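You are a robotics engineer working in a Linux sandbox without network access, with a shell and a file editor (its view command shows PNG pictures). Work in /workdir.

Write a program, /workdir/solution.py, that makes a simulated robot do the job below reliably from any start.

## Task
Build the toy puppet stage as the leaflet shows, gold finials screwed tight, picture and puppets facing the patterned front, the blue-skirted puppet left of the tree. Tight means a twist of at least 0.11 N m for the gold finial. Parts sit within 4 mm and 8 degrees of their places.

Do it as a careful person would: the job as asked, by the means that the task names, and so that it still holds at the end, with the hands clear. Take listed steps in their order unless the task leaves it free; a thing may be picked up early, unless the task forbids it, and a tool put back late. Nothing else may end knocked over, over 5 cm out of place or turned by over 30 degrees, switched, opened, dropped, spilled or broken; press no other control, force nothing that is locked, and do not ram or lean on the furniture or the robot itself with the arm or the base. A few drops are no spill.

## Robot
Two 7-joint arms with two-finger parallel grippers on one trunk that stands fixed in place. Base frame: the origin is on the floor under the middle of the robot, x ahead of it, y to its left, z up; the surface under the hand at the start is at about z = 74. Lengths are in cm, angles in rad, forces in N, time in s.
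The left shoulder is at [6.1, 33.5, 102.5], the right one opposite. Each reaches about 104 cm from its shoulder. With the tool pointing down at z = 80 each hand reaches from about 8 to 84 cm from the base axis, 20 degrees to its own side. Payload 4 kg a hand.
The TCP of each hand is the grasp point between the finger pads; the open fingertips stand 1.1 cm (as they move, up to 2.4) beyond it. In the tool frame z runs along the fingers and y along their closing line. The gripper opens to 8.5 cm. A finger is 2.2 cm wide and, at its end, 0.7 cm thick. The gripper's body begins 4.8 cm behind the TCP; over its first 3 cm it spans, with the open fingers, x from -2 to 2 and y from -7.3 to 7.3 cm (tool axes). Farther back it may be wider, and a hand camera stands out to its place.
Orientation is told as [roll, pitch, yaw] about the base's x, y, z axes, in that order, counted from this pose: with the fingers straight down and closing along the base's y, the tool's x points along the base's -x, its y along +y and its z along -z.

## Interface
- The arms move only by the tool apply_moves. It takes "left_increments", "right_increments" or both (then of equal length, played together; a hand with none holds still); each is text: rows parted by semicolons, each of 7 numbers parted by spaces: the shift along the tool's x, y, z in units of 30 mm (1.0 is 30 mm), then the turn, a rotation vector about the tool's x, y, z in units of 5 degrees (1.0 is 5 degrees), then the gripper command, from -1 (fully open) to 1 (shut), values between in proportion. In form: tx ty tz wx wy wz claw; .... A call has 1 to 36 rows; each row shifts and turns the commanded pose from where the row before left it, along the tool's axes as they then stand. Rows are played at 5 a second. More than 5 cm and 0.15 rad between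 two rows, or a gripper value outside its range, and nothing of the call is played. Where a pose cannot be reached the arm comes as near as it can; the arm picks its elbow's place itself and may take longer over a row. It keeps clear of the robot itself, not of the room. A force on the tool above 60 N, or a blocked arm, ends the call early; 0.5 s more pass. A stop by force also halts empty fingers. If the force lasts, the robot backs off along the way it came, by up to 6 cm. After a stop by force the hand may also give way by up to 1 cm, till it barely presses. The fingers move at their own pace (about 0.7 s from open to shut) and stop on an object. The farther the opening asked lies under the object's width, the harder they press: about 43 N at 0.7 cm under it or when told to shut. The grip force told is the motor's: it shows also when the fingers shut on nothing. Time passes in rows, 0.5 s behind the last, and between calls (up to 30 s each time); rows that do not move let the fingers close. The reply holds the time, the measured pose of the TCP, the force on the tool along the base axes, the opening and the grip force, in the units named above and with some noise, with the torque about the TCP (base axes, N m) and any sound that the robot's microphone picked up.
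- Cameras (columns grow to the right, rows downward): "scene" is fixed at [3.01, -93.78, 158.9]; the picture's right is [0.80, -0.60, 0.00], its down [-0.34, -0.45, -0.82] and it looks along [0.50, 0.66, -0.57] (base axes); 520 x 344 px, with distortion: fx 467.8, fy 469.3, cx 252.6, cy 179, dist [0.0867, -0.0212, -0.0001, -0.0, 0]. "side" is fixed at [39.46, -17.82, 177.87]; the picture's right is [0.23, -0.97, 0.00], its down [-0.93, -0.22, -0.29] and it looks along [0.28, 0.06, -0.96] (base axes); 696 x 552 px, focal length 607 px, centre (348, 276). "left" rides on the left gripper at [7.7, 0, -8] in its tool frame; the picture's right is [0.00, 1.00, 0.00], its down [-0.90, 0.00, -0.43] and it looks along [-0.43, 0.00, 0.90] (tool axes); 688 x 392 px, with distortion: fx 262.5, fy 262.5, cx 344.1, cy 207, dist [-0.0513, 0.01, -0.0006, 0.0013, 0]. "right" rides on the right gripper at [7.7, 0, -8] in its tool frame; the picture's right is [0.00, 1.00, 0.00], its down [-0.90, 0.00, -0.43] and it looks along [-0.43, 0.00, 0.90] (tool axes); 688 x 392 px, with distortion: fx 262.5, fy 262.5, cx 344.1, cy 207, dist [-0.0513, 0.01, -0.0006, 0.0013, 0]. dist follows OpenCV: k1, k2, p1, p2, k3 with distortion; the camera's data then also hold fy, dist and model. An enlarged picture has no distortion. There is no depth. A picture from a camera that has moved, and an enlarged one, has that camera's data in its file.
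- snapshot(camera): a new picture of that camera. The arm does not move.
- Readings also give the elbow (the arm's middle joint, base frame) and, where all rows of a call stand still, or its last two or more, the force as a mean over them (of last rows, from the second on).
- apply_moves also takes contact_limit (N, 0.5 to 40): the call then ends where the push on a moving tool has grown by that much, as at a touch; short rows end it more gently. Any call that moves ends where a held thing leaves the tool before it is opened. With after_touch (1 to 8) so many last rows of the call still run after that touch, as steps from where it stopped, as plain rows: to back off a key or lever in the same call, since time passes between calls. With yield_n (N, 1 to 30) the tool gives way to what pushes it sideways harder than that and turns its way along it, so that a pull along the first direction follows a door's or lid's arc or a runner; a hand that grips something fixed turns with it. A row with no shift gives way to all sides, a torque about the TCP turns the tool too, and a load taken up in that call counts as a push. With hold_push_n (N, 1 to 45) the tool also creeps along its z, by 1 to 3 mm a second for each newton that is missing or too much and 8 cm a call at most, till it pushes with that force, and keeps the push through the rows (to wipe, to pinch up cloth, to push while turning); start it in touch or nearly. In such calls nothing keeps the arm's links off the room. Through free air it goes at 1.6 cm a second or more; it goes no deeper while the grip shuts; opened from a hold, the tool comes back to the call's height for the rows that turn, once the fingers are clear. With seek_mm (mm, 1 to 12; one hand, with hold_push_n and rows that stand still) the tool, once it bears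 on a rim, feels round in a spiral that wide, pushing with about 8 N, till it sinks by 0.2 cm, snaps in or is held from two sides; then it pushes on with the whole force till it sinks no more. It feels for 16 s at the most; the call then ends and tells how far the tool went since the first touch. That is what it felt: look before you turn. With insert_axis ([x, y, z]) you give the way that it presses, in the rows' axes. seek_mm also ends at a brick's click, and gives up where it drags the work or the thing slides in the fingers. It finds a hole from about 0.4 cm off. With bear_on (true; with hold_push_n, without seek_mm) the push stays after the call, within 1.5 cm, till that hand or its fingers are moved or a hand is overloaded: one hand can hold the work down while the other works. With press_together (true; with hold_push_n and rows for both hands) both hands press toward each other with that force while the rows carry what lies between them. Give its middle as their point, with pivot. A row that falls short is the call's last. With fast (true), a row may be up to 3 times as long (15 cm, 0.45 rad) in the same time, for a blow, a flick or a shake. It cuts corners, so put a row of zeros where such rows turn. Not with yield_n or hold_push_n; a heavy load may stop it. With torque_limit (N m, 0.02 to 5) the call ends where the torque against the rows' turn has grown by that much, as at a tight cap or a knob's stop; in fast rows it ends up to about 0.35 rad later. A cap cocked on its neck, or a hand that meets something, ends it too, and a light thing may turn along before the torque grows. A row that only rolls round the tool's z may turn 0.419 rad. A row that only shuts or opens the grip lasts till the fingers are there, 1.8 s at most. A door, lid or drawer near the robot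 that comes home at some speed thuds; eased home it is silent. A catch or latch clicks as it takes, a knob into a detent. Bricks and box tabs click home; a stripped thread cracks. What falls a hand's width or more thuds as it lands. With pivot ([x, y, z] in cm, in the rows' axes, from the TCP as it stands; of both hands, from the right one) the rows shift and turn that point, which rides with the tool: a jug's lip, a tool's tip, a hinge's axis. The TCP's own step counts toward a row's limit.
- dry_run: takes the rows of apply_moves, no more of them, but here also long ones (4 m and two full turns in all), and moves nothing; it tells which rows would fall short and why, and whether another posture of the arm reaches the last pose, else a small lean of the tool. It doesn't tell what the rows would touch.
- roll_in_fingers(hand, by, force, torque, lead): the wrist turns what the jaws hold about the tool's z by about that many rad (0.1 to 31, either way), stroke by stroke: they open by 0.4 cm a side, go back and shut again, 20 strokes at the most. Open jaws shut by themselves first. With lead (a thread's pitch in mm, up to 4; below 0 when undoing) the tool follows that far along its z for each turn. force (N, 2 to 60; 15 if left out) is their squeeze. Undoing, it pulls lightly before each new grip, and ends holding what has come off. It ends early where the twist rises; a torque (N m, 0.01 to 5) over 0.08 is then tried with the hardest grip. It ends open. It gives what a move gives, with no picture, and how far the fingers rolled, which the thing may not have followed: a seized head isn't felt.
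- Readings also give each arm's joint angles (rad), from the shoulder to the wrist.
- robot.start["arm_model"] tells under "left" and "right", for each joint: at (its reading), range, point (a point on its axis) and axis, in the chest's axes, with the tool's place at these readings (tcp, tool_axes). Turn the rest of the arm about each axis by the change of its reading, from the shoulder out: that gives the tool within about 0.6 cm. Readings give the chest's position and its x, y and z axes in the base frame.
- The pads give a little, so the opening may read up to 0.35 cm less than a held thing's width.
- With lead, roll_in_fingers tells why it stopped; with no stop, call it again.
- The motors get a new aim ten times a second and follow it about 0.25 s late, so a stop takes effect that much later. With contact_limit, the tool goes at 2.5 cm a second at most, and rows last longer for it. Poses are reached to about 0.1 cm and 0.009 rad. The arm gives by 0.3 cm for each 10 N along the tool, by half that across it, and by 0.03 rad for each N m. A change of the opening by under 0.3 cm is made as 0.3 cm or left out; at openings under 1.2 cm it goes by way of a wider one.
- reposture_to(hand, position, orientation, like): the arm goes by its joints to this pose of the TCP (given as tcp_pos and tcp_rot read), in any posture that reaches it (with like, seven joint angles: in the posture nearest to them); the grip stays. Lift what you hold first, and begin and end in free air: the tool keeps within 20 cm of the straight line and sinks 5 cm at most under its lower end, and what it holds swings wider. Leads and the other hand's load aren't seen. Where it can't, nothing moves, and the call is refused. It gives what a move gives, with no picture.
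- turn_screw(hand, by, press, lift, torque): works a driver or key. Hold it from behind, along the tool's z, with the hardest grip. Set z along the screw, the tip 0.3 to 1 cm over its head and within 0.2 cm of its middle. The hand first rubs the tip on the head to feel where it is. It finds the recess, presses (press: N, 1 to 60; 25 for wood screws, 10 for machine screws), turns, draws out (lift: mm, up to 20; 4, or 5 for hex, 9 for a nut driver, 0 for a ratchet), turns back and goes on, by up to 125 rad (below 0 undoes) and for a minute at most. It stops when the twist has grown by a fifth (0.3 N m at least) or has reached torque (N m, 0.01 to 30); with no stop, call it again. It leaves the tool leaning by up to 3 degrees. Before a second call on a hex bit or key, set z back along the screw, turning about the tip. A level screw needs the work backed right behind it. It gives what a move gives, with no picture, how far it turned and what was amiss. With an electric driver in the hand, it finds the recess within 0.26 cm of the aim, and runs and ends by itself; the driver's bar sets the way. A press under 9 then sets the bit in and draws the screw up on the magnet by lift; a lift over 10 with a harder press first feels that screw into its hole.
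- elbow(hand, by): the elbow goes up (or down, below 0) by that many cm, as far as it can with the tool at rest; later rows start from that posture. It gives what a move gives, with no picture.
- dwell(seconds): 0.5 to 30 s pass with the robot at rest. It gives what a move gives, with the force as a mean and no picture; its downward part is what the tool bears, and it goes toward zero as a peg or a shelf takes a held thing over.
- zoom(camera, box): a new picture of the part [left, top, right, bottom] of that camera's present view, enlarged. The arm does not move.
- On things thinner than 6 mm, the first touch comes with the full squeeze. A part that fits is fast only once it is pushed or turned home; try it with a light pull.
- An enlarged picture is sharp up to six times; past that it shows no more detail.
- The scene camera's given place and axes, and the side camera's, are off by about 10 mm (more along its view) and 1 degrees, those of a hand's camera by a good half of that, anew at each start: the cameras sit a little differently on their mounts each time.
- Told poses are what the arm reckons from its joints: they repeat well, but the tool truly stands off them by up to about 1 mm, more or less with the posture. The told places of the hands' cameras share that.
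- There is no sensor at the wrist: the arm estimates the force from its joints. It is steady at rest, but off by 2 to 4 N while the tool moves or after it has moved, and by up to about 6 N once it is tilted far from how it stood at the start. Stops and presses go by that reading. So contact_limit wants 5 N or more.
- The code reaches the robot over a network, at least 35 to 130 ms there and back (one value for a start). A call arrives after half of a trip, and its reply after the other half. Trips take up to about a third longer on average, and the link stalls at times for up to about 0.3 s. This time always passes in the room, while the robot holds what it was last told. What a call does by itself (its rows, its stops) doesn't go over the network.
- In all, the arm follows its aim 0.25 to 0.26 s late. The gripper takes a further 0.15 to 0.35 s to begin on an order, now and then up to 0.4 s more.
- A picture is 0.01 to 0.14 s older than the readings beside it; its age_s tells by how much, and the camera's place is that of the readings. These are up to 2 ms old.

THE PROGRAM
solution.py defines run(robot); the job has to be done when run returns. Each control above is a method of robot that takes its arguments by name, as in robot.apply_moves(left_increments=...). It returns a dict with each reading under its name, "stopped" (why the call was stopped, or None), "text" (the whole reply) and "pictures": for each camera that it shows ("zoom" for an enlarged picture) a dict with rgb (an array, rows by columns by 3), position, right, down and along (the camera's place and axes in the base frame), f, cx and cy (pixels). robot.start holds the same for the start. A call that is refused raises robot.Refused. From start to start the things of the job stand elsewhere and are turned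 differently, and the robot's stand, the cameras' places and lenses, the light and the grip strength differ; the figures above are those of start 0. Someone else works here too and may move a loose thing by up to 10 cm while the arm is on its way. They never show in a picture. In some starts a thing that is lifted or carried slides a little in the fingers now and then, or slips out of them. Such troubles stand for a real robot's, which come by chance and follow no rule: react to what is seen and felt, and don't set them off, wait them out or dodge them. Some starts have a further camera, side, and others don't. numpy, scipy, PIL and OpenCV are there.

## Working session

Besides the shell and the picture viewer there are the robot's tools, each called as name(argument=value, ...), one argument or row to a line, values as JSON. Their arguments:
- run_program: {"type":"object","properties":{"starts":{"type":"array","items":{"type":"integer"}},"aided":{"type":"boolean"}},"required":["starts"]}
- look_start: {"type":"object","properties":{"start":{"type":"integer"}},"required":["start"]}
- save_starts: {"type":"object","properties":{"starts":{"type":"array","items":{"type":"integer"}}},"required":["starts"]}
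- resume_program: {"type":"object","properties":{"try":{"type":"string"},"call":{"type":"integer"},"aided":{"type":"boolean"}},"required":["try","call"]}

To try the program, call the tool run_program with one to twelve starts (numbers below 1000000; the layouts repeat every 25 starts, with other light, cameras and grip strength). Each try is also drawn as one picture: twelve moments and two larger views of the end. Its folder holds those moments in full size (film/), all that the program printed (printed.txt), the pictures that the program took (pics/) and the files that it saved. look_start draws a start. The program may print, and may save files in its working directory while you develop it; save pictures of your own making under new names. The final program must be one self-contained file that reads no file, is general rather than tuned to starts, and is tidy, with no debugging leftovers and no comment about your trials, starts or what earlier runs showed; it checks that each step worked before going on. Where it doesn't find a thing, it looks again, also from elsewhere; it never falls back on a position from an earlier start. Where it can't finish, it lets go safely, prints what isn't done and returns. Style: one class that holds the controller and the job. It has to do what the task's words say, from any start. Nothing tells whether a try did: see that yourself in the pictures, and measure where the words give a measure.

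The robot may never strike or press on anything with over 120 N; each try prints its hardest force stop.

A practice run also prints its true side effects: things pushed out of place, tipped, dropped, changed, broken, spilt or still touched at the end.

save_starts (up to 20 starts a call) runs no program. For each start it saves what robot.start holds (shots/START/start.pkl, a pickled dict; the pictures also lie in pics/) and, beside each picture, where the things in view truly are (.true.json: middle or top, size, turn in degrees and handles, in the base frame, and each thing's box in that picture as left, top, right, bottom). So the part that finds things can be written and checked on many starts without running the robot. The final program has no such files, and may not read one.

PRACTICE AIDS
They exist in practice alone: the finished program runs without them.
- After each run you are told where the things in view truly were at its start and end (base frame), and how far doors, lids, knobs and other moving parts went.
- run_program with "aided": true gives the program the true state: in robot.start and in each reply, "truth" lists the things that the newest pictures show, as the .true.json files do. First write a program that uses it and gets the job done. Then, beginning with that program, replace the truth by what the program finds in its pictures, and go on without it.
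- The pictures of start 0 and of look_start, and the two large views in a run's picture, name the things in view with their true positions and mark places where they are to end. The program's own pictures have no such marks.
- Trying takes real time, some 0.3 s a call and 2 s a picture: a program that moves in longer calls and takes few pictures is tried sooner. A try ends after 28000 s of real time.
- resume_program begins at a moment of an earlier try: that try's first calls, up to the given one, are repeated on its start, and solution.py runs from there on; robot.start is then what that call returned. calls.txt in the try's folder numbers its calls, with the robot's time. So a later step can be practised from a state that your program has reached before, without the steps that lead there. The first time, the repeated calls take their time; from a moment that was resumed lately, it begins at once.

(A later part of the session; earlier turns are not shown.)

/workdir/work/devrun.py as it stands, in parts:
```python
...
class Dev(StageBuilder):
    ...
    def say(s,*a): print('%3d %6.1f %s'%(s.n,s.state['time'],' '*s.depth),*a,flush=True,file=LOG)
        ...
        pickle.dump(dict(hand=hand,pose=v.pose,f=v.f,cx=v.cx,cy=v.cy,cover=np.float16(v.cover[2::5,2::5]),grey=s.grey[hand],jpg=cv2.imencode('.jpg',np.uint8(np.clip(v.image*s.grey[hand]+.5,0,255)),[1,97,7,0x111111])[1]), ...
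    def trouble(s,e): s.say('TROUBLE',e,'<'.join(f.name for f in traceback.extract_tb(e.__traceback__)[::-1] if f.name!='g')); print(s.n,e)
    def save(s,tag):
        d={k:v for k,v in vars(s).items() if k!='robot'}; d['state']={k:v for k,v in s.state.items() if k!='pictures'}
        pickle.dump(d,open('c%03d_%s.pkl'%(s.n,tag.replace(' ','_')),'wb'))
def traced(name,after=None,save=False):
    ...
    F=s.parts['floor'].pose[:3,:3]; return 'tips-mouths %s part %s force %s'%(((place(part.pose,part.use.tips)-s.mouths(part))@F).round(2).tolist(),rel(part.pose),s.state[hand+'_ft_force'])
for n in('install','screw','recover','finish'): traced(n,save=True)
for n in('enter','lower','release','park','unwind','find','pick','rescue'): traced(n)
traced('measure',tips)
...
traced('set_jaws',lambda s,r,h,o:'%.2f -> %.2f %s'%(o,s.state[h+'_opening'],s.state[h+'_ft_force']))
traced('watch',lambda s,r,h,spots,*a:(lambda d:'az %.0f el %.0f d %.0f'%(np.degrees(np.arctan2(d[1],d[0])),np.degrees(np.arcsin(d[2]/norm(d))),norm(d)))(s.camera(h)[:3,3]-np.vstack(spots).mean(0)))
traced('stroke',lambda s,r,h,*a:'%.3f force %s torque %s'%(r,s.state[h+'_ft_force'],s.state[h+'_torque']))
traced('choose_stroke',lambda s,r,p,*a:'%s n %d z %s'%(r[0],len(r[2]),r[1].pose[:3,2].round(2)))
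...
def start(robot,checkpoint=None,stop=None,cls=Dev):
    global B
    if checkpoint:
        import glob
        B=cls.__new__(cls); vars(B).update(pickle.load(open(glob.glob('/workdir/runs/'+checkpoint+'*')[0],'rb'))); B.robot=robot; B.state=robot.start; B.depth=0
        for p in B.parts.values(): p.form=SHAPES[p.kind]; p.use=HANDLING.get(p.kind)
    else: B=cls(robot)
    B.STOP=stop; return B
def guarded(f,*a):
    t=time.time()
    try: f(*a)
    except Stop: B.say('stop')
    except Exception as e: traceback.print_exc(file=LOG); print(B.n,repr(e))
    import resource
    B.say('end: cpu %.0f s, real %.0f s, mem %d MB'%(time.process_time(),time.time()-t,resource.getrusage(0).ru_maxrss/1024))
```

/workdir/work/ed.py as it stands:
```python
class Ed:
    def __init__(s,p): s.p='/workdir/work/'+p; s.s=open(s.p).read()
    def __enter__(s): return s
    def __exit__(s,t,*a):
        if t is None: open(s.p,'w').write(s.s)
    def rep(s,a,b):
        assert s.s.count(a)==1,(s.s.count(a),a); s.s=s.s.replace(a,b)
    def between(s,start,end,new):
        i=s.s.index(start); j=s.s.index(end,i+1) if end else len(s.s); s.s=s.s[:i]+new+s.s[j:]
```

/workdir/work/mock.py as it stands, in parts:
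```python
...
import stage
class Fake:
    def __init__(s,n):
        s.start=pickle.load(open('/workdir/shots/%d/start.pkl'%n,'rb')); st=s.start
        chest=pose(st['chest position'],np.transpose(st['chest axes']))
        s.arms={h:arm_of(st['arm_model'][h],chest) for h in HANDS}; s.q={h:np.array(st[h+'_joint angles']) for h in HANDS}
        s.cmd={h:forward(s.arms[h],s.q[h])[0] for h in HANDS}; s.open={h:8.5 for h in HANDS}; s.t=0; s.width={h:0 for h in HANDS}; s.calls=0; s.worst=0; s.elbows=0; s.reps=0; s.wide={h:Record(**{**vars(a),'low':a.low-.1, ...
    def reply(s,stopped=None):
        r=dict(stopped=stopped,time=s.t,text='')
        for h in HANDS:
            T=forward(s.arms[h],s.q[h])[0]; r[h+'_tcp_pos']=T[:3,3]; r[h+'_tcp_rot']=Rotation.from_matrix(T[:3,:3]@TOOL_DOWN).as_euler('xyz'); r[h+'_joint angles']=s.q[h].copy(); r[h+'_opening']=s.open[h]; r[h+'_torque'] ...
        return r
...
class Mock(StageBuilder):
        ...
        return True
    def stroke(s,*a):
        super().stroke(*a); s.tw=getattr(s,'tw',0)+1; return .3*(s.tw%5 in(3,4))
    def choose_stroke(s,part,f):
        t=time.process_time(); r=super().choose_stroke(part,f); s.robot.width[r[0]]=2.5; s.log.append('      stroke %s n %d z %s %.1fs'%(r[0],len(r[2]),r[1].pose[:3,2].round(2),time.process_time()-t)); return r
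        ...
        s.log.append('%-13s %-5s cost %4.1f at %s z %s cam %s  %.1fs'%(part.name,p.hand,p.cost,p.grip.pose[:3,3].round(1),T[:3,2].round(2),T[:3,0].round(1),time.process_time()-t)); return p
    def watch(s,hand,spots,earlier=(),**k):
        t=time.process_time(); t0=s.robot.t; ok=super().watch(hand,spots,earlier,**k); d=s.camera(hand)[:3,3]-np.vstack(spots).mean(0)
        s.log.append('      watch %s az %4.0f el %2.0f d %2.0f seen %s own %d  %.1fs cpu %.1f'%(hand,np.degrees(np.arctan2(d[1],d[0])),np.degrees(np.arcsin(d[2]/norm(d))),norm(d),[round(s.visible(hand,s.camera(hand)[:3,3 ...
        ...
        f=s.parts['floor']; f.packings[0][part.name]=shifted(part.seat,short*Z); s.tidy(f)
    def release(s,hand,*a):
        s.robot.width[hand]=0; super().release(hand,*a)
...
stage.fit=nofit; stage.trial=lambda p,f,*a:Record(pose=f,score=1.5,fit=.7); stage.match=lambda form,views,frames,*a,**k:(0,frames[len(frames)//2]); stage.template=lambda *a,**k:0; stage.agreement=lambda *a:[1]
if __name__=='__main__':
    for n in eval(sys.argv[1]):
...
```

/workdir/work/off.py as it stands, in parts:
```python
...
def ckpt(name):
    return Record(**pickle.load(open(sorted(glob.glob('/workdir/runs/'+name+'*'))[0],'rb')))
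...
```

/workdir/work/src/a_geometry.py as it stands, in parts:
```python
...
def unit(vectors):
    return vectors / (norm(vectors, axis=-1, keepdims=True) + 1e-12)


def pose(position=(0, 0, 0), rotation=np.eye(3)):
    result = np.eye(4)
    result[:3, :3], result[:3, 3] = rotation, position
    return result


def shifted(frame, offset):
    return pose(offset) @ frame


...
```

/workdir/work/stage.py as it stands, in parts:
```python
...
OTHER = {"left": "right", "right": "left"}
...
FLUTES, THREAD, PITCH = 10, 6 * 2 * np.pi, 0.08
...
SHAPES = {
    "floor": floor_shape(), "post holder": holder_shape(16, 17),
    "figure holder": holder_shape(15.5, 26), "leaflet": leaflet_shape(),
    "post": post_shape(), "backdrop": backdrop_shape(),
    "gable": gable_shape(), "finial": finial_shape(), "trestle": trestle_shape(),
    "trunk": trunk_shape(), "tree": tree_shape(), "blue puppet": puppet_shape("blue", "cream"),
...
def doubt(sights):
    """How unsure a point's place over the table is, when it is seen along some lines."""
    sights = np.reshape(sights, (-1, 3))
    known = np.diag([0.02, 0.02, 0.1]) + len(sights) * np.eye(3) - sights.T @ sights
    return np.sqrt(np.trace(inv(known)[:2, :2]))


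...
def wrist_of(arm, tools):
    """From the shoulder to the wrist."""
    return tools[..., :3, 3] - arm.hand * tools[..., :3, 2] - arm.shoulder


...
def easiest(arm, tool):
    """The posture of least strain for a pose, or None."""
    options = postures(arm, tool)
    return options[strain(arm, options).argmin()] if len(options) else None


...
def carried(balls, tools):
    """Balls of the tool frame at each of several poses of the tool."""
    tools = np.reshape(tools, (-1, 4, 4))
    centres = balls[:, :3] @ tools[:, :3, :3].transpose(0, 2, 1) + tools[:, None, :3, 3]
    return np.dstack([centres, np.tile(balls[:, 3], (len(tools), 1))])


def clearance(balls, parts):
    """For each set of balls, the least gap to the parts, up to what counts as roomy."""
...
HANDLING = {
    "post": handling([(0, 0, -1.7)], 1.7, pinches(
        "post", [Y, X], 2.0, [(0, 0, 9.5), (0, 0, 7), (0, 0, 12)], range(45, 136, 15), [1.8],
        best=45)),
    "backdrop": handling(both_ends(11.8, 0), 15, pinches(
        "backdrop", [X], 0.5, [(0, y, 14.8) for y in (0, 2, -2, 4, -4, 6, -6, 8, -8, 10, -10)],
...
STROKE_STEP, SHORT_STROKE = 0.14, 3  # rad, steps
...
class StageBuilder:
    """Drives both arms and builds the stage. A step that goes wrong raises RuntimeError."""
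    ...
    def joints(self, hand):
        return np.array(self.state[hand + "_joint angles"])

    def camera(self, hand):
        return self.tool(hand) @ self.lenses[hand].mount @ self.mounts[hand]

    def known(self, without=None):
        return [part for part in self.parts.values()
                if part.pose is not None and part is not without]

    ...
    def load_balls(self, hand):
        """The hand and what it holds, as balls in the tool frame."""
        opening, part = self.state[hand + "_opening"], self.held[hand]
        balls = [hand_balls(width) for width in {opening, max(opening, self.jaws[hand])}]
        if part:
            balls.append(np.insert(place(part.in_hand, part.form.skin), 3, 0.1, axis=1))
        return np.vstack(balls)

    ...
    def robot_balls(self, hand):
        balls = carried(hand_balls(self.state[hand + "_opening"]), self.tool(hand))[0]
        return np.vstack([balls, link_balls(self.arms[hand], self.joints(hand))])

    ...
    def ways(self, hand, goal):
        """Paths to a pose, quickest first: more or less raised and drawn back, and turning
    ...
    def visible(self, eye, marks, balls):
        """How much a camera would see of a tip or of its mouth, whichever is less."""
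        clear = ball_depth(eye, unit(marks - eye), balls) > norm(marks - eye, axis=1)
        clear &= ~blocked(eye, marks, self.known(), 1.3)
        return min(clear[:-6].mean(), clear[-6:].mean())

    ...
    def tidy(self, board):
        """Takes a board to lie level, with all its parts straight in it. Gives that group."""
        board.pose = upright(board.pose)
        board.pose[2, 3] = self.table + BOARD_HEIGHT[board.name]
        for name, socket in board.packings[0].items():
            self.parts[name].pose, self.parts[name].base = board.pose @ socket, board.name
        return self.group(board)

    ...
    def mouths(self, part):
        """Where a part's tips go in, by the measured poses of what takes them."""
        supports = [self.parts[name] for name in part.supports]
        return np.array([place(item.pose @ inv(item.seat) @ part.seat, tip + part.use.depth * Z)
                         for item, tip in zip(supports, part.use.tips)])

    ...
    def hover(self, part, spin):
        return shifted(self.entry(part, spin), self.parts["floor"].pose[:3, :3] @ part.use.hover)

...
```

```bash
cd /workdir/work; export OMP_NUM_THREADS=1 OPENBLAS_NUM_THREADS=1
python - <<'PY'
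from ed import Ed
with Ed('devrun.py') as e:
    e.between("    def trouble(s,e)","    def save(s,tag)","")
    e.rep("for n in('install','screw','recover','finish'): traced(n,save=True)","for n in('install','screw','recover','inspect'): traced(n,save=True)")
    e.rep("for n in('enter','lower','release','park','unwind','find','pick','rescue'): traced(n)","for n in('enter','lower','release','park','unwind','find','pick','withdraw','retreat','search','forget'): traced(n)")
    e.rep("traced('watch',lambda s,r,h,spots,*a:(lambda d:'az %.0f el %.0f d %.0f'%(np.degrees(np.arctan2(d[1],d[0])),np.degrees(np.arcsin(d[2]/norm(d))),norm(d)))(s.camera(h)[:3,3]-np.vstack(spots).mean(0)))",
      "traced('watch',lambda s,r,h,spots,*a:(lambda d:'%s az %.0f el %.0f d %.0f'%(r,np.degrees(np.arctan2(d[1],d[0])),np.degrees(np.arcsin(d[2]/norm(d))),norm(d)))(s.camera(h)[:3,3]-spots.mean(0)))")
    e.rep("traced('stroke',lambda s,r,h,*a:'%.3f force %s torque %s'%(r,s.state[h+'_ft_force'],s.state[h+'_torque']))",
"""traced('stroke',lambda s,r,h,p,sq,tools:'sq %.2f angle %.0f force %s'%(sq,np.degrees((len(tools)-1)*STROKE_STEP),s.state[h+'_ft_force']))
def flute_note(s,r,h,p):
    old=vars(s).get('ripple'); s.ripple=r; t=[t for t in s.truth or [] if t['name']=='gold finial' and norm(np.subtract(t['centre'],p.pose[:3,3]))<3]
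    return 'turned %.0f'%np.degrees(p.turned-THREAD)+('' if old is None else ' phase %.1f coh %.2f'%(np.degrees(np.angle(np.vdot(old,r)))/FLUTES,abs(np.vdot(old,r))/norm(old)/norm(r)))+''.join(' TRUE z %.1f yaw %s'%(u['centre'][2],u['yaw']) for u in t)
traced('flutes',flute_note)
def note(*a):
    e=sys.exc_info()[1]
    if e is not None: B.say('TROUBLE',e,'<'.join(f.name for f in traceback.extract_tb(e.__traceback__)[::-1] if f.name!='g'))
    else: B.say('PRINT',*a)
    print(B.n,*a)
stage.print=note""")
with Ed('mock.py') as e:
    e.rep("class Fake:\n","class Fake:\n    class Refused(Exception): pass\n")
    e.between("    def stroke(s,*a):","    def choose_stroke","""    def stroke(s,hand,part,sq,tools):
        super().stroke(hand,part,sq,tools); part.true=min(getattr(part,'true',0)+(len(tools)-1)*STROKE_STEP,THREAD+.7)
    def flutes(s,hand,part): return np.array([np.exp(1j*FLUTES*getattr(part,'true',0))])
    def confirm(s,*a): pass
""")
    e.between("    def watch(s,hand,spots","    def release","""    def watch(s,hand,marks,earlier,needed):
        t=time.process_time(); t0=s.robot.t; ok=super().watch(hand,marks,earlier,needed); d=s.camera(hand)[:3,3]-marks.mean(0)
        s.log.append('      watch %s az %4.0f el %2.0f d %2.0f seen %.2f own %d  %.1fs cpu %.1f'%(hand,np.degrees(np.arctan2(d[1],d[0])),np.degrees(np.arcsin(d[2]/norm(d))),norm(d),s.visible(s.camera(hand)[:3,3],marks,s.robot_balls(OTHER[hand])),len(earlier),s.robot.t-t0,time.process_time()-t)+' %s doubt %.1f'%(ok,doubt([*earlier,unit(d)]))); return ok
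    def check(s,hand,part,short=0):
        f=s.parts['floor']; f.packings[0][part.name]=shifted(part.seat,short*Z); s.tidy(f)
""")
    e.rep("if __name__=='__main__':","""def note(*a):
    e=sys.exc_info()[1]
    if e is not None: print('   TROUBLE',e,'<'.join(f.name for f in traceback.extract_tb(e.__traceback__)[::-1]))
stage.print=note
if __name__=='__main__':""")
PY
timeout 280 python mock.py "range(0,25,2)" > /tmp/m0.txt 2>&1 & timeout 280 python mock.py "range(1,25,2)" > /tmp/m1.txt 2>&1; wait; cat /tmp/m0.txt /tmp/m1.txt | cut -c1-220 | head -60
```

```text
0 sim 1113 s, calls 419 pics 273 cpu 23 strain 2.6 elbows 4 reps 1 12  
2 sim 1111 s, calls 414 pics 269 cpu 22 strain 2.6 elbows 12 reps 2 12  
4 sim 1156 s, calls 420 pics 273 cpu 24 strain 2.5 elbows 11 reps 2 12  
6 sim 1140 s, calls 421 pics 272 cpu 23 strain 2.5 elbows 14 reps 1 12  
8 sim 1101 s, calls 414 pics 277 cpu 22 strain 2.6 elbows 9 reps 1 12  
10 sim 1185 s, calls 427 pics 272 cpu 25 strain 3.3 elbows 21 reps 0 12  
   !! falls short right [ 0.262  1.105  0.435  0.15  -0.873  1.757 -2.093]
   !! falls short right [ 0.262  1.105  0.435  0.15  -0.873  1.757 -2.093]
   !! falls short right [ 0.262  1.105  0.435  0.15  -0.873  1.757 -2.093]
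   !! falls short right [ 0.262  1.105  0.435  0.15  -0.873  1.757 -2.093]
   !! falls short right [ 0.262  1.105  0.435  0.15  -0.873  1.757 -2.093]
12 sim 1159 s, calls 431 pics 275 cpu 25 strain 3.3 elbows 11 reps 1 12  
14 sim 1106 s, calls 416 pics 267 cpu 22 strain 2.5 elbows 10 reps 1 12  
16 sim 1081 s, calls 415 pics 275 cpu 23 strain 3.3 elbows 6 reps 0 12  
18 sim 1117 s, calls 418 pics 272 cpu 22 strain 3.9 elbows 12 reps 1 12  
   !! falls short right [ 0.198  1.078 -0.036  0.15  -0.267  1.879  1.103]
   !! falls short right [ 0.198  1.078 -0.036  0.15  -0.267  1.879  1.103]
   !! falls short right [ 0.198  1.078 -0.036  0.15  -0.267  1.879  1.103]
   !! falls short right [ 0.198  1.078 -0.036  0.15  -0.267  1.879  1.103]
   !! falls short right [ 0.198  1.078 -0.036  0.15  -0.267  1.879  1.103]
20 sim 1137 s, calls 424 pics 274 cpu 22 strain 2.8 elbows 16 reps 0 12  
1 sim 1143 s, calls 422 pics 269 cpu 23 strain 3.4 elbows 14 reps 0 12  
3 sim 1116 s, calls 415 pics 276 cpu 21 strain 2.9 elbows 12 reps 0 12  
5 sim 1104 s, calls 417 pics 275 cpu 23 strain 2.6 elbows 10 reps 1 12  
   !! falls short left [0.589 0.234 0.113 1.988 1.426 0.033 0.119]
7 sim 1168 s, calls 427 pics 277 cpu 24 strain 3.4 elbows 14 reps 2 12  
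9 sim 1142 s, calls 422 pics 272 cpu 24 strain 2.5 elbows 13 reps 1 12  
   !! falls short right [ 0.259  1.087  0.238  0.15  -0.675  1.723 -2.073]
   !! falls short right [ 0.259  1.087  0.238  0.15  -0.675  1.723 -2.073]
   !! falls short right [ 0.259  1.087  0.238  0.15  -0.675  1.723 -2.073]
   !! falls short right [ 0.259  1.087  0.238  0.15  -0.675  1.723 -2.073]
   !! falls short right [ 0.259  1.087  0.238  0.15  -0.675  1.723 -2.073]
   !! falls short right [ 0.256  1.106  0.292  0.15  -0.734  1.755 -2.097]
   !! falls short right [ 0.256  1.106  0.292  0.15  -0.734  1.755 -2.097]
   !! falls short right [ 0.256  1.106  0.292  0.15  -0.734  1.755 -2.097]
   !! falls short right [ 0.256  1.106  0.292  0.15  -0.734  1.755 -2.097]
   !! falls short right [ 0.256  1.106  0.292  0.15  -0.734  1.755 -2.097]
11 sim 1163 s, calls 447 pics 279 cpu 22 strain 2.5 elbows 12 reps 0 12  
13 sim 1145 s, calls 419 pics 278 cpu 25 strain 4.7 elbows 13 reps 1 12  
15 sim 1060 s, calls 410 pics 272 cpu 22 strain 3.3 elbows 7 reps 1 12  
17 sim 1128 s, calls 418 pics 271 cpu 22 strain 3.4 elbows 11 reps 1 12  
19 sim 1116 s, calls 416 pics 268 cpu 22 strain 2.6 elbows 6 reps 2 12  
21 sim 1135 s, calls 418 pics 267 cpu 23 strain 3.3 elbows 15 reps 1 12  
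23 sim 1121 s, calls 416 pics 271 cpu 22 strain 3.8 elbows 17 reps 0 12  
```

```bash
cd /workdir; cat > solution.py <<'E'
import sys; sys.path.insert(0,'/workdir/work')
from devrun import *
def run(robot):
    b=start(robot); guarded(b.build)
E
cp -r work/src work/src_030; df -h /workdir | tail -1; du -sh runs
```

```text
/dev/vda        252G  4.3G   77G   6% /
2.7G	runs
```

run_program(
  starts=[10,11,13,14,15,16,17,18],
  aided=true,
)

```text
start 10: the program ran to its end; ended at 1252 s after 835 calls; force stops 0; side effects: none; picture: runs/030_start10/film.png
truly, at the start (base frame, cm): stage floor middle [67.5, -11.0, 75.2], turned -99.0 degrees; grooved stage post middle [83.7, 20.2, 84.2], turned -130.0 degrees; black trestle middle [76.1, 26.7, 77.4], turned -130.0 degrees; grooved stage post middle [77.3, 12.6, 84.2], turned 50.0 degrees; black trestle middle [69.7, 19.0, 77.4], turned -130.0 degrees; painted backdrop middle [70.8, -46.7, 81.8], turned -81.0 degrees; carved gable middle [55.7, -4.1, 76.7], turned -97.0 degrees; green banana trunk middle [47.4, -32.0, 75.4], turned -102.0 degrees; blue-skirted little puppet middle [61.5, -56.2, 79.7], turned -81.0 degrees; leaf-shaped tree middle [58.8, -39.4, 80.0], turned -81.0 degrees; red-faced little puppet middle [60.1, -47.8, 79.7], turned -81.0 degrees; gold finial middle [59.7, 27.2, 75.5], turned -129.0 degrees; gold finial middle [55.4, 19.8, 75.5], turned -94.0 degrees; figure holder middle [64.9, -47.6, 75.1], turned -81.0 degrees
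truly, at the end (base frame, cm): stage floor middle [67.4, -11.0, 75.2], turned -99.0 degrees; grooved stage post middle [73.5, 0.6, 84.4], turned -103.0 degrees; black trestle middle [65.1, -1.4, 77.6], turned -99.0 degrees; grooved stage post middle [69.6, -24.0, 84.4], turned 78.0 degrees; black trestle middle [62.2, -19.5, 77.6], turned -99.0 degrees; painted backdrop middle [71.5, -11.7, 83.8], turned -99.0 degrees; carved gable middle [71.5, -11.6, 94.1], turned -99.0 degrees; green banana trunk middle [47.4, -32.0, 75.4], turned 77.0 degrees; blue-skirted little puppet middle [61.5, -56.2, 79.7], turned -81.0 degrees; leaf-shaped tree middle [58.8, -39.4, 80.0], turned -81.0 degrees; red-faced little puppet middle [60.1, -47.8, 79.7], turned -81.0 degrees; gold finial middle [73.5, 0.7, 94.4], turned -92.0 degrees; gold finial middle [69.6, -24.1, 94.4], turned -110.0 degrees; figure holder middle [64.9, -47.6, 75.1], turned -81.0 degrees
784 the right hand has no clear way
796 the right hand has no clear way
806 the right hand has no clear way
816 the right hand has no clear way
826 the right hand has no clear way
835 Not done: trunk, tree, blue puppet, red puppet

start 11: the program ran to its end; ended at 1453 s after 1004 calls; force stops 0; side effects: none; picture: runs/030_start11/film.png
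truly, at the start (base frame, cm): stage floor middle [67.5, -11.0, 75.2], turned -99.0 degrees; grooved stage post middle [85.2, 23.4, 84.2], turned -109.0 degrees; black trestle middle [75.8, 26.7, 77.4], turned -109.0 degrees; grooved stage post middle [81.9, 13.9, 84.2], turned 71.0 degrees; black trestle middle [72.5, 17.2, 77.4], turned -109.0 degrees; painted backdrop middle [73.6, -44.9, 81.8], turned -83.0 degrees; carved gable middle [54.2, 0.1, 76.7], turned -97.0 degrees; green banana trunk middle [47.1, -31.3, 75.4], turned -101.0 degrees; blue-skirted little puppet middle [64.1, -54.2, 79.7], turned -83.0 degrees; leaf-shaped tree middle [61.8, -37.4, 80.0], turned -83.0 degrees; red-faced little puppet middle [62.9, -45.8, 79.7], turned -83.0 degrees; gold finial middle [68.0, 29.8, 75.5], turned -135.0 degrees; gold finial middle [63.6, 13.5, 75.5], turned -77.0 degrees; figure holder middle [67.7, -45.7, 75.1], turned -83.0 degrees
truly, at the end (base frame, cm): stage floor middle [67.6, -11.0, 75.2], turned -99.0 degrees; grooved stage post middle [73.8, 0.6, 84.5], turned -103.0 degrees; black trestle middle [65.4, -1.3, 77.6], turned -99.0 degrees; grooved stage post middle [69.7, -24.0, 84.5], turned 77.0 degrees; black trestle middle [62.3, -19.5, 77.6], turned -100.0 degrees; painted backdrop middle [71.7, -11.7, 83.8], turned -99.0 degrees; carved gable middle [71.7, -11.7, 94.1], turned -99.0 degrees; green banana trunk middle [63.8, -10.4, 79.7], turned -100.0 degrees; blue-skirted little puppet middle [64.8, -4.9, 84.6], turned -99.0 degrees; leaf-shaped tree middle [63.8, -10.4, 84.9], turned -100.0 degrees; red-faced little puppet middle [62.9, -16.0, 84.6], turned -99.0 degrees; gold finial middle [73.8, 0.7, 94.4], turned -136.0 degrees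; gold finial middle [69.7, -24.0, 94.4], turned -111.0 degrees; figure holder middle [67.7, -45.7, 75.1], turned -83.0 degrees
1004 The stage is built.

start 13: the program ran to its end; ended at 1292 s after 942 calls; force stops 0; side effects: none; picture: runs/030_start13/film.png
truly, at the start (base frame, cm): stage floor middle [67.5, -11.0, 75.2], turned -99.0 degrees; grooved stage post middle [80.9, 26.6, 84.2], turned -81.0 degrees; black trestle middle [71.1, 25.0, 77.4], turned -81.0 degrees; grooved stage post middle [82.5, 16.7, 84.2], turned 99.0 degrees; black trestle middle [72.6, 15.1, 77.4], turned -81.0 degrees; painted backdrop middle [69.0, -42.9, 81.8], turned -90.0 degrees; carved gable middle [54.9, 4.2, 76.7], turned -84.0 degrees; green banana trunk middle [46.4, -31.8, 75.4], turned -100.0 degrees; blue-skirted little puppet middle [58.4, -50.9, 79.7], turned -90.0 degrees; leaf-shaped tree middle [58.3, -33.9, 80.0], turned -90.0 degrees; red-faced little puppet middle [58.3, -42.4, 79.7], turned -90.0 degrees; gold finial middle [61.9, 30.3, 75.5], turned -70.0 degrees; gold finial middle [53.9, 24.4, 75.5], turned -95.0 degrees; post holder middle [76.3, 20.8, 75.1], turned -81.0 degrees; figure holder middle [63.1, -42.9, 75.1], turned -90.0 degrees; stage leaflet middle [89.4, -12.6, 87.3], turned -108.0 degrees
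truly, at the end (base frame, cm): stage floor middle [67.6, -11.0, 75.2], turned -99.0 degrees; grooved stage post middle [73.7, 0.7, 84.4], turned -104.0 degrees; black trestle middle [65.3, -1.3, 77.6], turned -99.0 degrees; grooved stage post middle [69.7, -24.0, 84.4], turned 77.0 degrees; black trestle middle [62.3, -19.5, 77.6], turned -100.0 degrees; painted backdrop middle [71.7, -11.7, 83.8], turned -99.0 degrees; carved gable middle [71.7, -11.7, 94.1], turned -99.0 degrees; green banana trunk middle [63.8, -10.3, 79.7], turned -100.0 degrees; blue-skirted little puppet middle [64.9, -4.8, 84.6], turned -100.0 degrees; leaf-shaped tree middle [63.8, -10.3, 84.9], turned -100.0 degrees; red-faced little puppet middle [62.9, -15.9, 84.6], turned -104.0 degrees; gold finial middle [73.8, 0.7, 94.4], turned -89.0 degrees; gold finial middle [69.7, -24.1, 94.4], turned -65.0 degrees; figure holder middle [63.1, -42.9, 75.1], turned -90.0 degrees; post holder middle [76.3, 20.8, 75.1], turned -81.0 degrees
942 The stage is built.

start 14: the program ran to its end; ended at 1098 s after 824 calls; force stops 0; side effects: none; picture: runs/030_start14/film.png
truly, at the start (base frame, cm): stage floor middle [67.5, -11.0, 75.2], turned -99.0 degrees; grooved stage post middle [86.0, 20.3, 84.2], turned -110.0 degrees; black trestle middle [76.6, 23.7, 77.4], turned -110.0 degrees; grooved stage post middle [82.6, 10.9, 84.2], turned 70.0 degrees; black trestle middle [73.2, 14.3, 77.4], turned -110.0 degrees; painted backdrop middle [70.0, -47.1, 81.8], turned -121.0 degrees; carved gable middle [54.8, -4.2, 76.7], turned -89.0 degrees; green banana trunk middle [48.4, -32.1, 75.4], turned -96.0 degrees; blue-skirted little puppet middle [56.8, -48.5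, 79.7], turned -121.0 degrees; leaf-shaped tree middle [65.4, -33.9, 80.0], turned -121.0 degrees; red-faced little puppet middle [61.0, -41.2, 79.7], turned -121.0 degrees; gold finial middle [64.8, 24.2, 75.5], turned -106.0 degrees; gold finial middle [53.0, 15.1, 75.5], turned -81.0 degrees
truly, at the end (base frame, cm): stage floor middle [67.5, -11.1, 75.2], turned -99.0 degrees; grooved stage post middle [73.7, 0.5, 84.4], turned -104.0 degrees; black trestle middle [65.3, -1.4, 77.6], turned -99.0 degrees; grooved stage post middle [69.6, -24.1, 84.4], turned 77.0 degrees; black trestle middle [62.3, -19.6, 77.6], turned -100.0 degrees; painted backdrop middle [71.7, -11.8, 83.8], turned -99.0 degrees; carved gable middle [71.7, -11.7, 94.1], turned -99.0 degrees; green banana trunk middle [48.6, -32.2, 75.4], turned 84.0 degrees; blue-skirted little puppet middle [56.8, -48.5, 79.7], turned -121.0 degrees; leaf-shaped tree middle [65.4, -33.9, 80.0], turned -121.0 degrees; red-faced little puppet middle [61.0, -41.2, 79.7], turned -121.0 degrees; gold finial middle [73.7, 0.6, 94.4], turned -129.0 degrees; gold finial middle [69.6, -24.2, 94.4], turned -78.0 degrees; figure holder middle [64.9, -44.1, 75.1], turned -121.0 degrees
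771 the right hand has no clear way
784 the right hand has no clear way
794 the right hand has no clear way
804 the right hand has no clear way
814 the right hand has no clear way
824 Not done: trunk, tree, blue puppet, red puppet

start 15: the program ran to its end; ended at 1151 s after 768 calls; force stops 0; side effects: none; picture: runs/030_start15/film.png
truly, at the start (base frame, cm): stage floor middle [67.5, -11.0, 75.2], turned -99.0 degrees; grooved stage post middle [79.9, 22.0, 84.2], turned -73.0 degrees; black trestle middle [70.3, 19.2, 77.4], turned -73.0 degrees; grooved stage post middle [82.8, 12.4, 84.2], turned 107.0 degrees; black trestle middle [73.2, 9.6, 77.4], turned -73.0 degrees; painted backdrop middle [68.1, -47.3, 81.8], turned -104.0 degrees; carved gable middle [53.9, -4.3, 76.7], turned -76.0 degrees; green banana trunk middle [47.3, -30.2, 75.4], turned -92.0 degrees; blue-skirted little puppet middle [55.9, -52.6, 79.7], turned -104.0 degrees; leaf-shaped tree middle [59.8, -36.0, 80.0], turned -104.0 degrees; red-faced little puppet middle [57.8, -44.3, 79.7], turned -104.0 degrees; gold finial middle [56.6, 29.3, 75.5], turned -125.0 degrees; gold finial middle [58.4, 11.8, 75.5], turned -75.0 degrees; post holder middle [76.1, 15.7, 75.1], turned -73.0 degrees; figure holder middle [62.3, -45.9, 75.1], turned -104.0 degrees
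truly, at the end (base frame, cm): stage floor middle [67.6, -11.0, 75.2], turned -99.0 degrees; grooved stage post middle [73.7, 0.7, 84.4], turned -103.0 degrees; black trestle middle [65.3, -1.3, 77.6], turned -100.0 degrees; grooved stage post middle [69.7, -24.1, 84.4], turned 78.0 degrees; black trestle middle [62.3, -19.5, 77.6], turned -99.0 degrees; painted backdrop middle [71.7, -11.7, 83.8], turned -99.0 degrees; carved gable middle [71.7, -11.7, 94.1], turned -99.0 degrees; green banana trunk middle [47.4, -30.2, 75.4], turned -92.0 degrees; blue-skirted little puppet middle [55.9, -52.6, 79.7], turned -104.0 degrees; leaf-shaped tree middle [59.8, -36.0, 80.0], turned -104.0 degrees; red-faced little puppet middle [57.8, -44.3, 79.7], turned -104.0 degrees; gold finial middle [73.7, 0.8, 94.4], turned -89.0 degrees; gold finial middle [69.7, -24.2, 94.4], turned -143.0 degrees; figure holder middle [62.3, -45.9, 75.1], turned -104.0 degrees
717 the right hand has no clear way
729 the right hand has no clear way
739 the right hand has no clear way
749 the right hand has no clear way
759 the right hand has no clear way
768 Not done: trunk, tree, blue puppet, red puppet

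start 16: the program ran to its end; ended at 1096 s after 787 calls; force stops 0; side effects: none; picture: runs/030_start16/film.png
truly, at the start (base frame, cm): stage floor middle [67.8, -10.8, 75.2], turned -99.0 degrees; grooved stage post middle [79.7, 26.4, 84.2], turned -71.0 degrees; black trestle middle [70.3, 23.1, 77.4], turned -71.0 degrees; grooved stage post middle [83.0, 17.0, 84.2], turned 109.0 degrees; black trestle middle [73.6, 13.6, 77.4], turned -71.0 degrees; painted backdrop middle [66.6, -47.1, 81.8], turned -104.0 degrees; carved gable middle [59.1, -1.0, 76.7], turned -102.0 degrees; green banana trunk middle [47.0, -28.8, 75.4], turned -99.0 degrees; blue-skirted little puppet middle [54.4, -52.4, 79.7], turned -104.0 degrees; leaf-shaped tree middle [58.4, -35.9, 80.0], turned -104.0 degrees; red-faced little puppet middle [56.3, -44.1, 79.7], turned -104.0 degrees; gold finial middle [59.7, 32.9, 75.5], turned -75.0 degrees; gold finial middle [54.9, 16.7, 75.5], turned -123.0 degrees; post holder middle [76.2, 19.9, 75.1], turned -71.0 degrees; figure holder middle [60.9, -45.7, 75.1], turned -104.0 degrees; stage leaflet middle [87.0, -15.2, 87.3], turned -105.0 degrees
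truly, at the end (base frame, cm): stage floor middle [67.9, -10.8, 75.2], turned -99.0 degrees; grooved stage post middle [73.9, 0.9, 84.5], turned -103.0 degrees; black trestle middle [65.5, -1.2, 77.6], turned -99.0 degrees; grooved stage post middle [70.1, -23.8, 84.4], turned 78.0 degrees; black trestle middle [62.7, -19.4, 77.6], turned -98.0 degrees; painted backdrop middle [72.0, -11.5, 83.8], turned -98.0 degrees; carved gable middle [72.0, -11.4, 94.1], turned -98.0 degrees; green banana trunk middle [47.0, -28.9, 75.4], turned 82.0 degrees; blue-skirted little puppet middle [54.4, -52.4, 79.7], turned -104.0 degrees; leaf-shaped tree middle [58.4, -35.9, 80.0], turned -104.0 degrees; red-faced little puppet middle [56.3, -44.1, 79.7], turned -104.0 degrees; gold finial middle [73.9, 0.9, 94.4], turned -141.0 degrees; gold finial middle [70.1, -23.9, 94.4], turned -166.0 degrees; figure holder middle [60.9, -45.7, 75.1], turned -104.0 degrees
736 the right hand has no clear way
748 the right hand has no clear way
758 the right hand has no clear way
768 the right hand has no clear way
778 the right hand has no clear way
787 Not done: trunk, tree, blue puppet, red puppet

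start 17: the program ran to its end; ended at 1064 s after 725 calls; force stops 0; side effects: none; picture: runs/030_start17/film.png
truly, at the start (base frame, cm): stage floor middle [67.5, -11.0, 75.2], turned -99.0 degrees; grooved stage post middle [78.2, 22.6, 84.2], turned -66.0 degrees; black trestle middle [69.0, 18.5, 77.4], turned -66.0 degrees; grooved stage post middle [82.3, 13.5, 84.2], turned 114.0 degrees; black trestle middle [73.1, 9.4, 77.4], turned -66.0 degrees; painted backdrop middle [72.4, -48.1, 81.8], turned -90.0 degrees; carved gable middle [55.2, -4.1, 76.7], turned -114.0 degrees; green banana trunk middle [47.6, -32.6, 75.4], turned -106.0 degrees; blue-skirted little puppet middle [61.8, -56.2, 79.7], turned -90.0 degrees; leaf-shaped tree middle [61.6, -39.1, 80.0], turned -90.0 degrees; red-faced little puppet middle [61.7, -47.7, 79.7], turned -90.0 degrees; gold finial middle [65.1, 29.9, 75.5], turned -72.0 degrees; gold finial middle [54.7, 24.7, 75.5], turned -126.0 degrees
truly, at the end (base frame, cm): stage floor middle [67.6, -11.0, 75.2], turned -99.0 degrees; grooved stage post middle [73.7, 0.6, 84.4], turned -104.0 degrees; black trestle middle [65.3, -1.4, 77.6], turned -100.0 degrees; grooved stage post middle [69.7, -24.0, 84.4], turned 77.0 degrees; black trestle middle [62.3, -19.5, 77.6], turned -99.0 degrees; painted backdrop middle [71.7, -11.7, 83.8], turned -99.0 degrees; carved gable middle [71.7, -11.7, 94.1], turned -99.0 degrees; green banana trunk middle [47.9, -32.9, 75.4], turned 74.0 degrees; blue-skirted little puppet middle [61.8, -56.2, 79.7], turned -90.0 degrees; leaf-shaped tree middle [61.6, -39.1, 80.0], turned -90.0 degrees; red-faced little puppet middle [61.7, -47.7, 79.7], turned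 -90.0 degrees; gold finial middle [73.8, 0.7, 94.4], turned -137.0 degrees; gold finial middle [69.7, -24.1, 94.4], turned 162.0 degrees; figure holder middle [66.4, -48.1, 75.1], turned -90.0 degrees
674 the right hand has no clear way
686 the right hand has no clear way
696 the right hand has no clear way
706 the right hand has no clear way
716 the right hand has no clear way
725 Not done: trunk, tree, blue puppet, red puppet

start 18: the program ran to its end; ended at 490 s after 400 calls; force stops 0; side effects: none; picture: runs/030_start18/film.png
truly, at the start (base frame, cm): stage floor middle [67.5, -11.0, 75.2], turned -99.0 degrees; grooved stage post middle [75.4, 18.1, 84.2], turned -126.0 degrees; black trestle middle [67.3, 23.9, 77.4], turned -126.0 degrees; grooved stage post middle [69.6, 10.0, 84.2], turned 54.0 degrees; black trestle middle [61.5, 15.8, 77.4], turned -126.0 degrees; painted backdrop middle [70.9, -45.5, 81.8], turned -100.0 degrees; carved gable middle [56.3, -5.0, 76.7], turned -106.0 degrees; green banana trunk middle [47.1, -31.0, 75.4], turned -105.0 degrees; blue-skirted little puppet middle [59.1, -51.7, 79.7], turned -100.0 degrees; leaf-shaped tree middle [61.9, -34.9, 80.0], turned -100.0 degrees; red-faced little puppet middle [60.4, -43.3, 79.7], turned -100.0 degrees; gold finial middle [65.5, 33.0, 75.5], turned -107.0 degrees; gold finial middle [53.8, 11.9, 75.5], turned -132.0 degrees; figure holder middle [65.0, -44.5, 75.1], turned -100.0 degrees; post holder middle [68.1, 17.2, 75.1], turned -126.0 degrees
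truly, at the end (base frame, cm): stage floor middle [67.5, -11.0, 75.2], turned -99.0 degrees; grooved stage post middle [73.6, 0.6, 84.4], turned -99.0 degrees; black trestle middle [67.3, 23.9, 77.4], turned -126.0 degrees; grooved stage post middle [69.7, -24.1, 84.4], turned 80.0 degrees; black trestle middle [61.5, 15.8, 77.4], turned -126.0 degrees; painted backdrop middle [71.7, -11.7, 83.8], turned -99.0 degrees; carved gable middle [54.4, -5.7, 74.9], turned -108.0 degrees; green banana trunk middle [47.1, -31.0, 75.4], turned -105.0 degrees; blue-skirted little puppet middle [59.1, -51.7, 79.7], turned -100.0 degrees; leaf-shaped tree middle [61.9, -34.9, 80.0], turned -100.0 degrees; red-faced little puppet middle [60.4, -43.3, 79.7], turned -100.0 degrees; gold finial middle [65.5, 33.0, 75.5], turned -107.0 degrees; gold finial middle [53.8, 11.9, 75.5], turned -132.0 degrees; figure holder middle [65.0, -44.5, 75.1], turned -100.0 degrees; post holder middle [68.0, 17.3, 75.1], turned -126.0 degrees
249 the gable slipped out of the fingers
287 not found: gable
323 not found: gable
362 not found: gable
398 not found: gable
400 Not done: gable, right finial, left finial, right trestle, left trestle, trunk, tree, blue puppet, red puppet
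```

```bash
cd /workdir/runs; grep -n -A14 "install trunk" 030_start10/log.txt | cut -c1-220 | head -40; grep -m2 TROUBLE 030_start1[04567]/log.txt | cut -c1-200; echo; sed -n '/install gable/,/recover/p' 030_start18/log.txt | cut -c1-200 | head -30; sed -n '238,256p' 030_start18/calls.txt | cut -c1-250
```

```text
675:772 1154.1  install trunk
676-772 1154.1   pick trunk
677-772 1154.1    choose_grip trunk right cost 9.1 at [0.  0.9 1.6] z [ 0.   -0.5  -0.87] x [ 0.   0.9 -0.5]
678-772 1154.1    park left
679-776 1167.8    guesses trunk 1.62 0.77 (47.5 -32.1 168)
680-776 1167.8    fit/spot trunk: fit 0.77 seen 40 moved [-0.    0.    0.01] [ 0.  0. -0.] err [ 0.09 -0.14 -0.1 ] yaw -0 tilt 0/0
681-778 1169.9    guesses trunk 1.70 0.80 (47.5 -32.2 168)
682-778 1169.9    fit/spot trunk: fit 0.78 seen 36 moved [ 0.   -0.    0.01] [ 0. -0. -0.] err [ 0.1  -0.16 -0.08] yaw -0 tilt 0/0
683-781 1175.2    set_jaws right 0.00 -> 3.28 [-0.9, -1.8, 2.0]
684-782 1176.6   unwind right
685-782 1176.6    park right
686-784 1181.6  TROUBLE the right hand has no clear way travel<install<persist
687-784 1181.6  recover 
688-784 1181.6   retreat left
689-785 1183.0    set_jaws left 3.50 -> 3.48 [2.0, 1.7, -0.7]
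--
697:794 1195.2  install trunk
698-794 1195.2   unwind right
699-794 1195.2    park right
700-796 1199.6  TROUBLE the right hand has no clear way travel<install<persist
701-796 1199.6  recover 
702-796 1199.6   retreat left
703-796 1199.6   retreat right
704-797 1201.2    park right
705-801 1204.4   fit/confirm leaflet: fit 0.59 seen 108 moved [ 0.    0.01 -0.01] [-0.  0. -0.] (no truth)
706-802 1204.4   fit/confirm floor: fit 0.85 seen 92 moved [-0.01 -0.01 -0.  ] [0. 0. 0.] err [ 0.16  0.01 -0.09] yaw 0 tilt 0/0
707-803 1204.4   fit/confirm post holder: fit 0.85 seen 61 moved [-0.01  0.    0.  ] [-0. -0. -0.] (no truth)
708-804 1204.4   fit/confirm figure holder: fit 0.78 seen 48 moved [-0.   -0.04 -0.01] [-0.  0.  0.] err [ 0.3  -0.09 -0.2 ] yaw -0 tilt 0/0
709-804 1204.4   find 
710:804 1204.4  install trunk
711-804 1204.4   unwind right
712-804 1204.4    park right
713-806 1208.8  TROUBLE the right hand has no clear way travel<install<persist
714-806 1208.8  recover 
715-806 1208.8   retreat left
716-806 1208.8   retreat right
717-807 1210.4    park right
718-811 1213.6   fit/confirm leaflet: fit 0.59 seen 109 moved [-0.01  0.01 -0.01] [-0.   0.  -0.1] (no truth)
719-812 1213.6   fit/confirm floor: fit 0.85 seen 92 moved [ 0.02 -0.   -0.  ] [ 0.  0. -0.] err [ 0.18  0.01 -0.09] yaw 0 tilt 0/0
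720-813 1213.6   fit/confirm post holder: fit 0.85 seen 61 moved [-0.    0.01  0.  ] [-0. -0. -0.] (no truth)
030_start10/log.txt:784 1181.6  TROUBLE the right hand has no clear way travel<install<persist
030_start10/log.txt:796 1199.6  TROUBLE the right hand has no clear way travel<install<persist
030_start14/log.txt:771 1022.0  TROUBLE the right hand has no clear way travel<install<persist
030_start14/log.txt:784 1040.9  TROUBLE the right hand has no clear way travel<install<persist
030_start15/log.txt:717 1082.3  TROUBLE the right hand has no clear way travel<install<persist
030_start15/log.txt:729 1100.0  TROUBLE the right hand has no clear way travel<install<persist
030_start16/log.txt:736 1029.6  TROUBLE the right hand has no clear way travel<install<persist
030_start16/log.txt:748 1046.5  TROUBLE the right hand has no clear way travel<install<persist
030_start17/log.txt:674  996.1  TROUBLE the right hand has no clear way travel<install<persist
030_start17/log.txt:686 1013.0  TROUBLE the right hand has no clear way travel<install<persist

239  277.6  install gable
239  277.6   pick gable
239  277.6    choose_grip gable right cost 1.9 at [ 0.  -0.3  4.6] z [ 0.    0.34 -0.94] x [-0.   0.9  0.3]
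239  277.6    park left
242  285.2    guesses gable 1.61 0.82 (56.3 -5.1 164)
242  285.2    fit/spot gable: fit 0.81 seen 92 moved [0.   0.01 0.  ] [-0. -0.  0.] err [ 0.01 -0.1  -0.12] yaw -0 tilt 0/0
244  287.2    guesses gable 1.57 0.81 (56.3 -5.1 164)
244  287.2    fit/spot gable: fit 0.81 seen 80 moved [-0.   -0.01  0.  ] [-0.  0.  0.] err [-0.   -0.07 -0.11] yaw -0 tilt 0/0
247  292.2    set_jaws right 0.00 -> 1.40 [0.3, -1.4, 2.6]
249  295.4     > apply_moves stopped in row 6 (right hand): the held thing left the tool [] ('right', [0.0, -0.2, 2.8])
249  295.4  TROUBLE the gable slipped out of the fingers call<call<play<drive<travel<install<persist
249  295.4  recover 
287  341.6  install gable
287  341.6  TROUBLE not found: gable need<install<persist
287  341.6  recover 
323  387.5  install gable
323  387.5  TROUBLE not found: gable need<install<persist
323  387.5  recover 
362  445.6  install gable
362  445.6  TROUBLE not found: gable need<install<persist
362  445.6  recover 
398  482.7  install gable
398  482.7  TROUBLE not found: gable need<install<persist
398  482.7  withdraw left
398  482.7   retreat left
398  482.7   park left
399  487.5  withdraw right
399  487.5   retreat right
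399  487.5   park right
400  489.5  PRINT Not done: gable, right finial, left finial, right trestle, left trestle, trunk, tree, blue puppet, red puppet
238 277.8 s zoom
239 277.9 s zoom
240 283.0 s apply_moves
241 285.2 s apply_moves
242 285.2 s zoom
243 287.2 s apply_moves
244 287.3 s zoom
245 288.5 s apply_moves
246 291.0 s apply_moves
247 292.2 s apply_moves
248 293.6 s apply_moves
249 295.4 s apply_moves
250 296.6 s apply_moves
251 301.5 s apply_moves
252 303.1 s elbow
253 306.5 s apply_moves
254 309.9 s apply_moves
255 309.9 s zoom
256 310.0 s zoom
```

View /workdir/runs/030_start18/film.png

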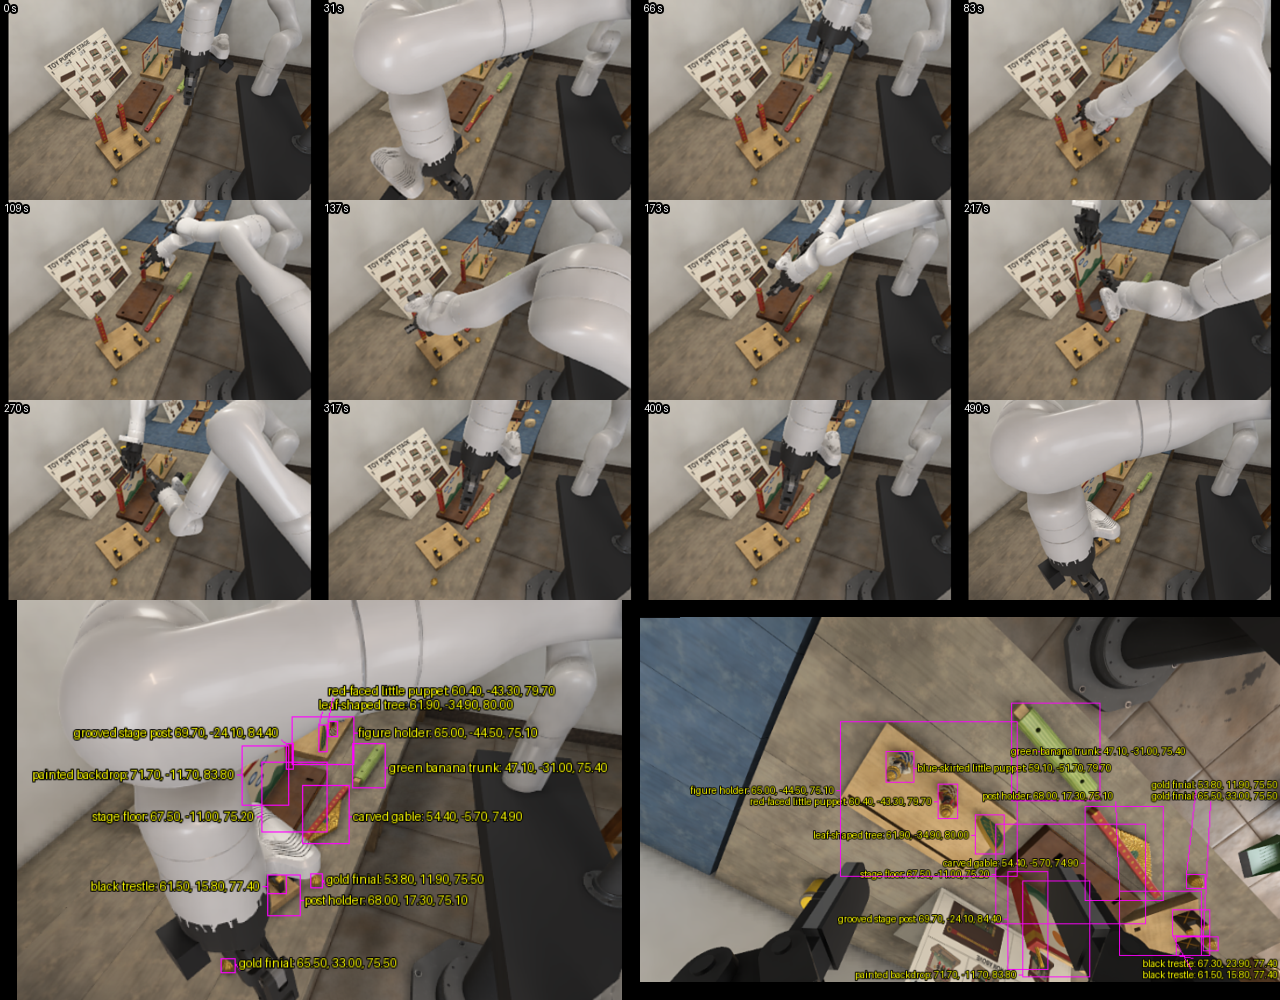

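```bash
cd /workdir/work; export OMP_NUM_THREADS=1 OPENBLAS_NUM_THREADS=1; cat > t.py <<'E'
from off import *
import sys
def builder(name):
    B=StageBuilder.__new__(StageBuilder); vars(B).update(vars(ckpt(name)))
    for p in B.parts.values(): p.form=SHAPES[p.kind]; p.use=HANDLING.get(p.kind)
    return B
if __name__=='__main__':
  for c in ('030_start10/c784_rec','030_start17/c674_rec'):
    B=builder(c); p=B.parts['trunk']; h='right'
    goal=B.hover(p,p.spin)@inv(p.in_hand); print(goal, B.joints(h), easiest(B.arms[h],goal), norm(wrist_of(B.arms[h],goal)))
    balls=carried(B.load_balls(h),goal)
    for o in B.known(p)+B.room: print(getattr(o,'name','room'),clearance(balls,[o]),end='; ')
    print([ (round(c,1),len(w)) for c,w in B.ways(h,goal)][:5])
    print(B.mouths(p),B.parts['floor'].pose[:3,3])
E
python t.py
```

```text
[[ 0.139  0.987 -0.08  63.976]
 [ 0.857 -0.16  -0.491 -9.552]
 [-0.497  0.    -0.868 86.457]
 [ 0.     0.     0.     1.   ]] [-0.005  0.583 -0.007  1.354  0.26   1.866  0.922] [0.59  1.283 0.155 0.327 0.259 1.865 0.923] 72.54843410992234
right post [4.]; left post [3.527]; backdrop [1.345]; gable [0.236]; right finial [4.]; left finial [2.511]; right trestle [2.829]; left trestle [2.87]; tree [4.]; blue puppet [4.]; red puppet [4.]; leaflet [4.]; floor [4.]; post holder [4.]; figure holder [4.]; room [4.]; room [4.]; room [4.]; room [4.]; [(np.float64(4.7), 33), (np.float64(4.8), 35), (np.float64(4.9), 37), (np.float64(4.9), 40), (np.float64(5.0), 39)]
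[[ 65.305  -1.423  80.489]
 [ 62.367 -19.545  80.522]] [ 67.587 -11.074  76.313]
[[ 0.142  0.987 -0.082 63.933]
 [ 0.854 -0.164 -0.494 -9.48 ]
 [-0.501  0.    -0.866 86.504]
 [ 0.     0.     0.     1.   ]] [-0.007  0.585 -0.009  1.353  0.264  1.881  0.92 ] [0.591 1.291 0.154 0.308 0.262 1.88  0.922] 72.65924448501602
right post [4.]; left post [3.559]; backdrop [1.38]; gable [0.27]; right finial [4.]; left finial [2.542]; right trestle [2.842]; left trestle [2.851]; tree [4.]; blue puppet [4.]; red puppet [4.]; leaflet [4.]; floor [4.]; post holder [4.]; figure holder [4.]; room [4.]; room [4.]; room [4.]; room [4.]; [(np.float64(4.9), 33), (np.float64(5.0), 35), (np.float64(5.1), 37), (np.float64(5.1), 40), (np.float64(5.2), 39)]
[[ 65.285  -1.364  80.545]
 [ 62.286 -19.458  80.556]] [ 67.542 -11.015  76.337]
```

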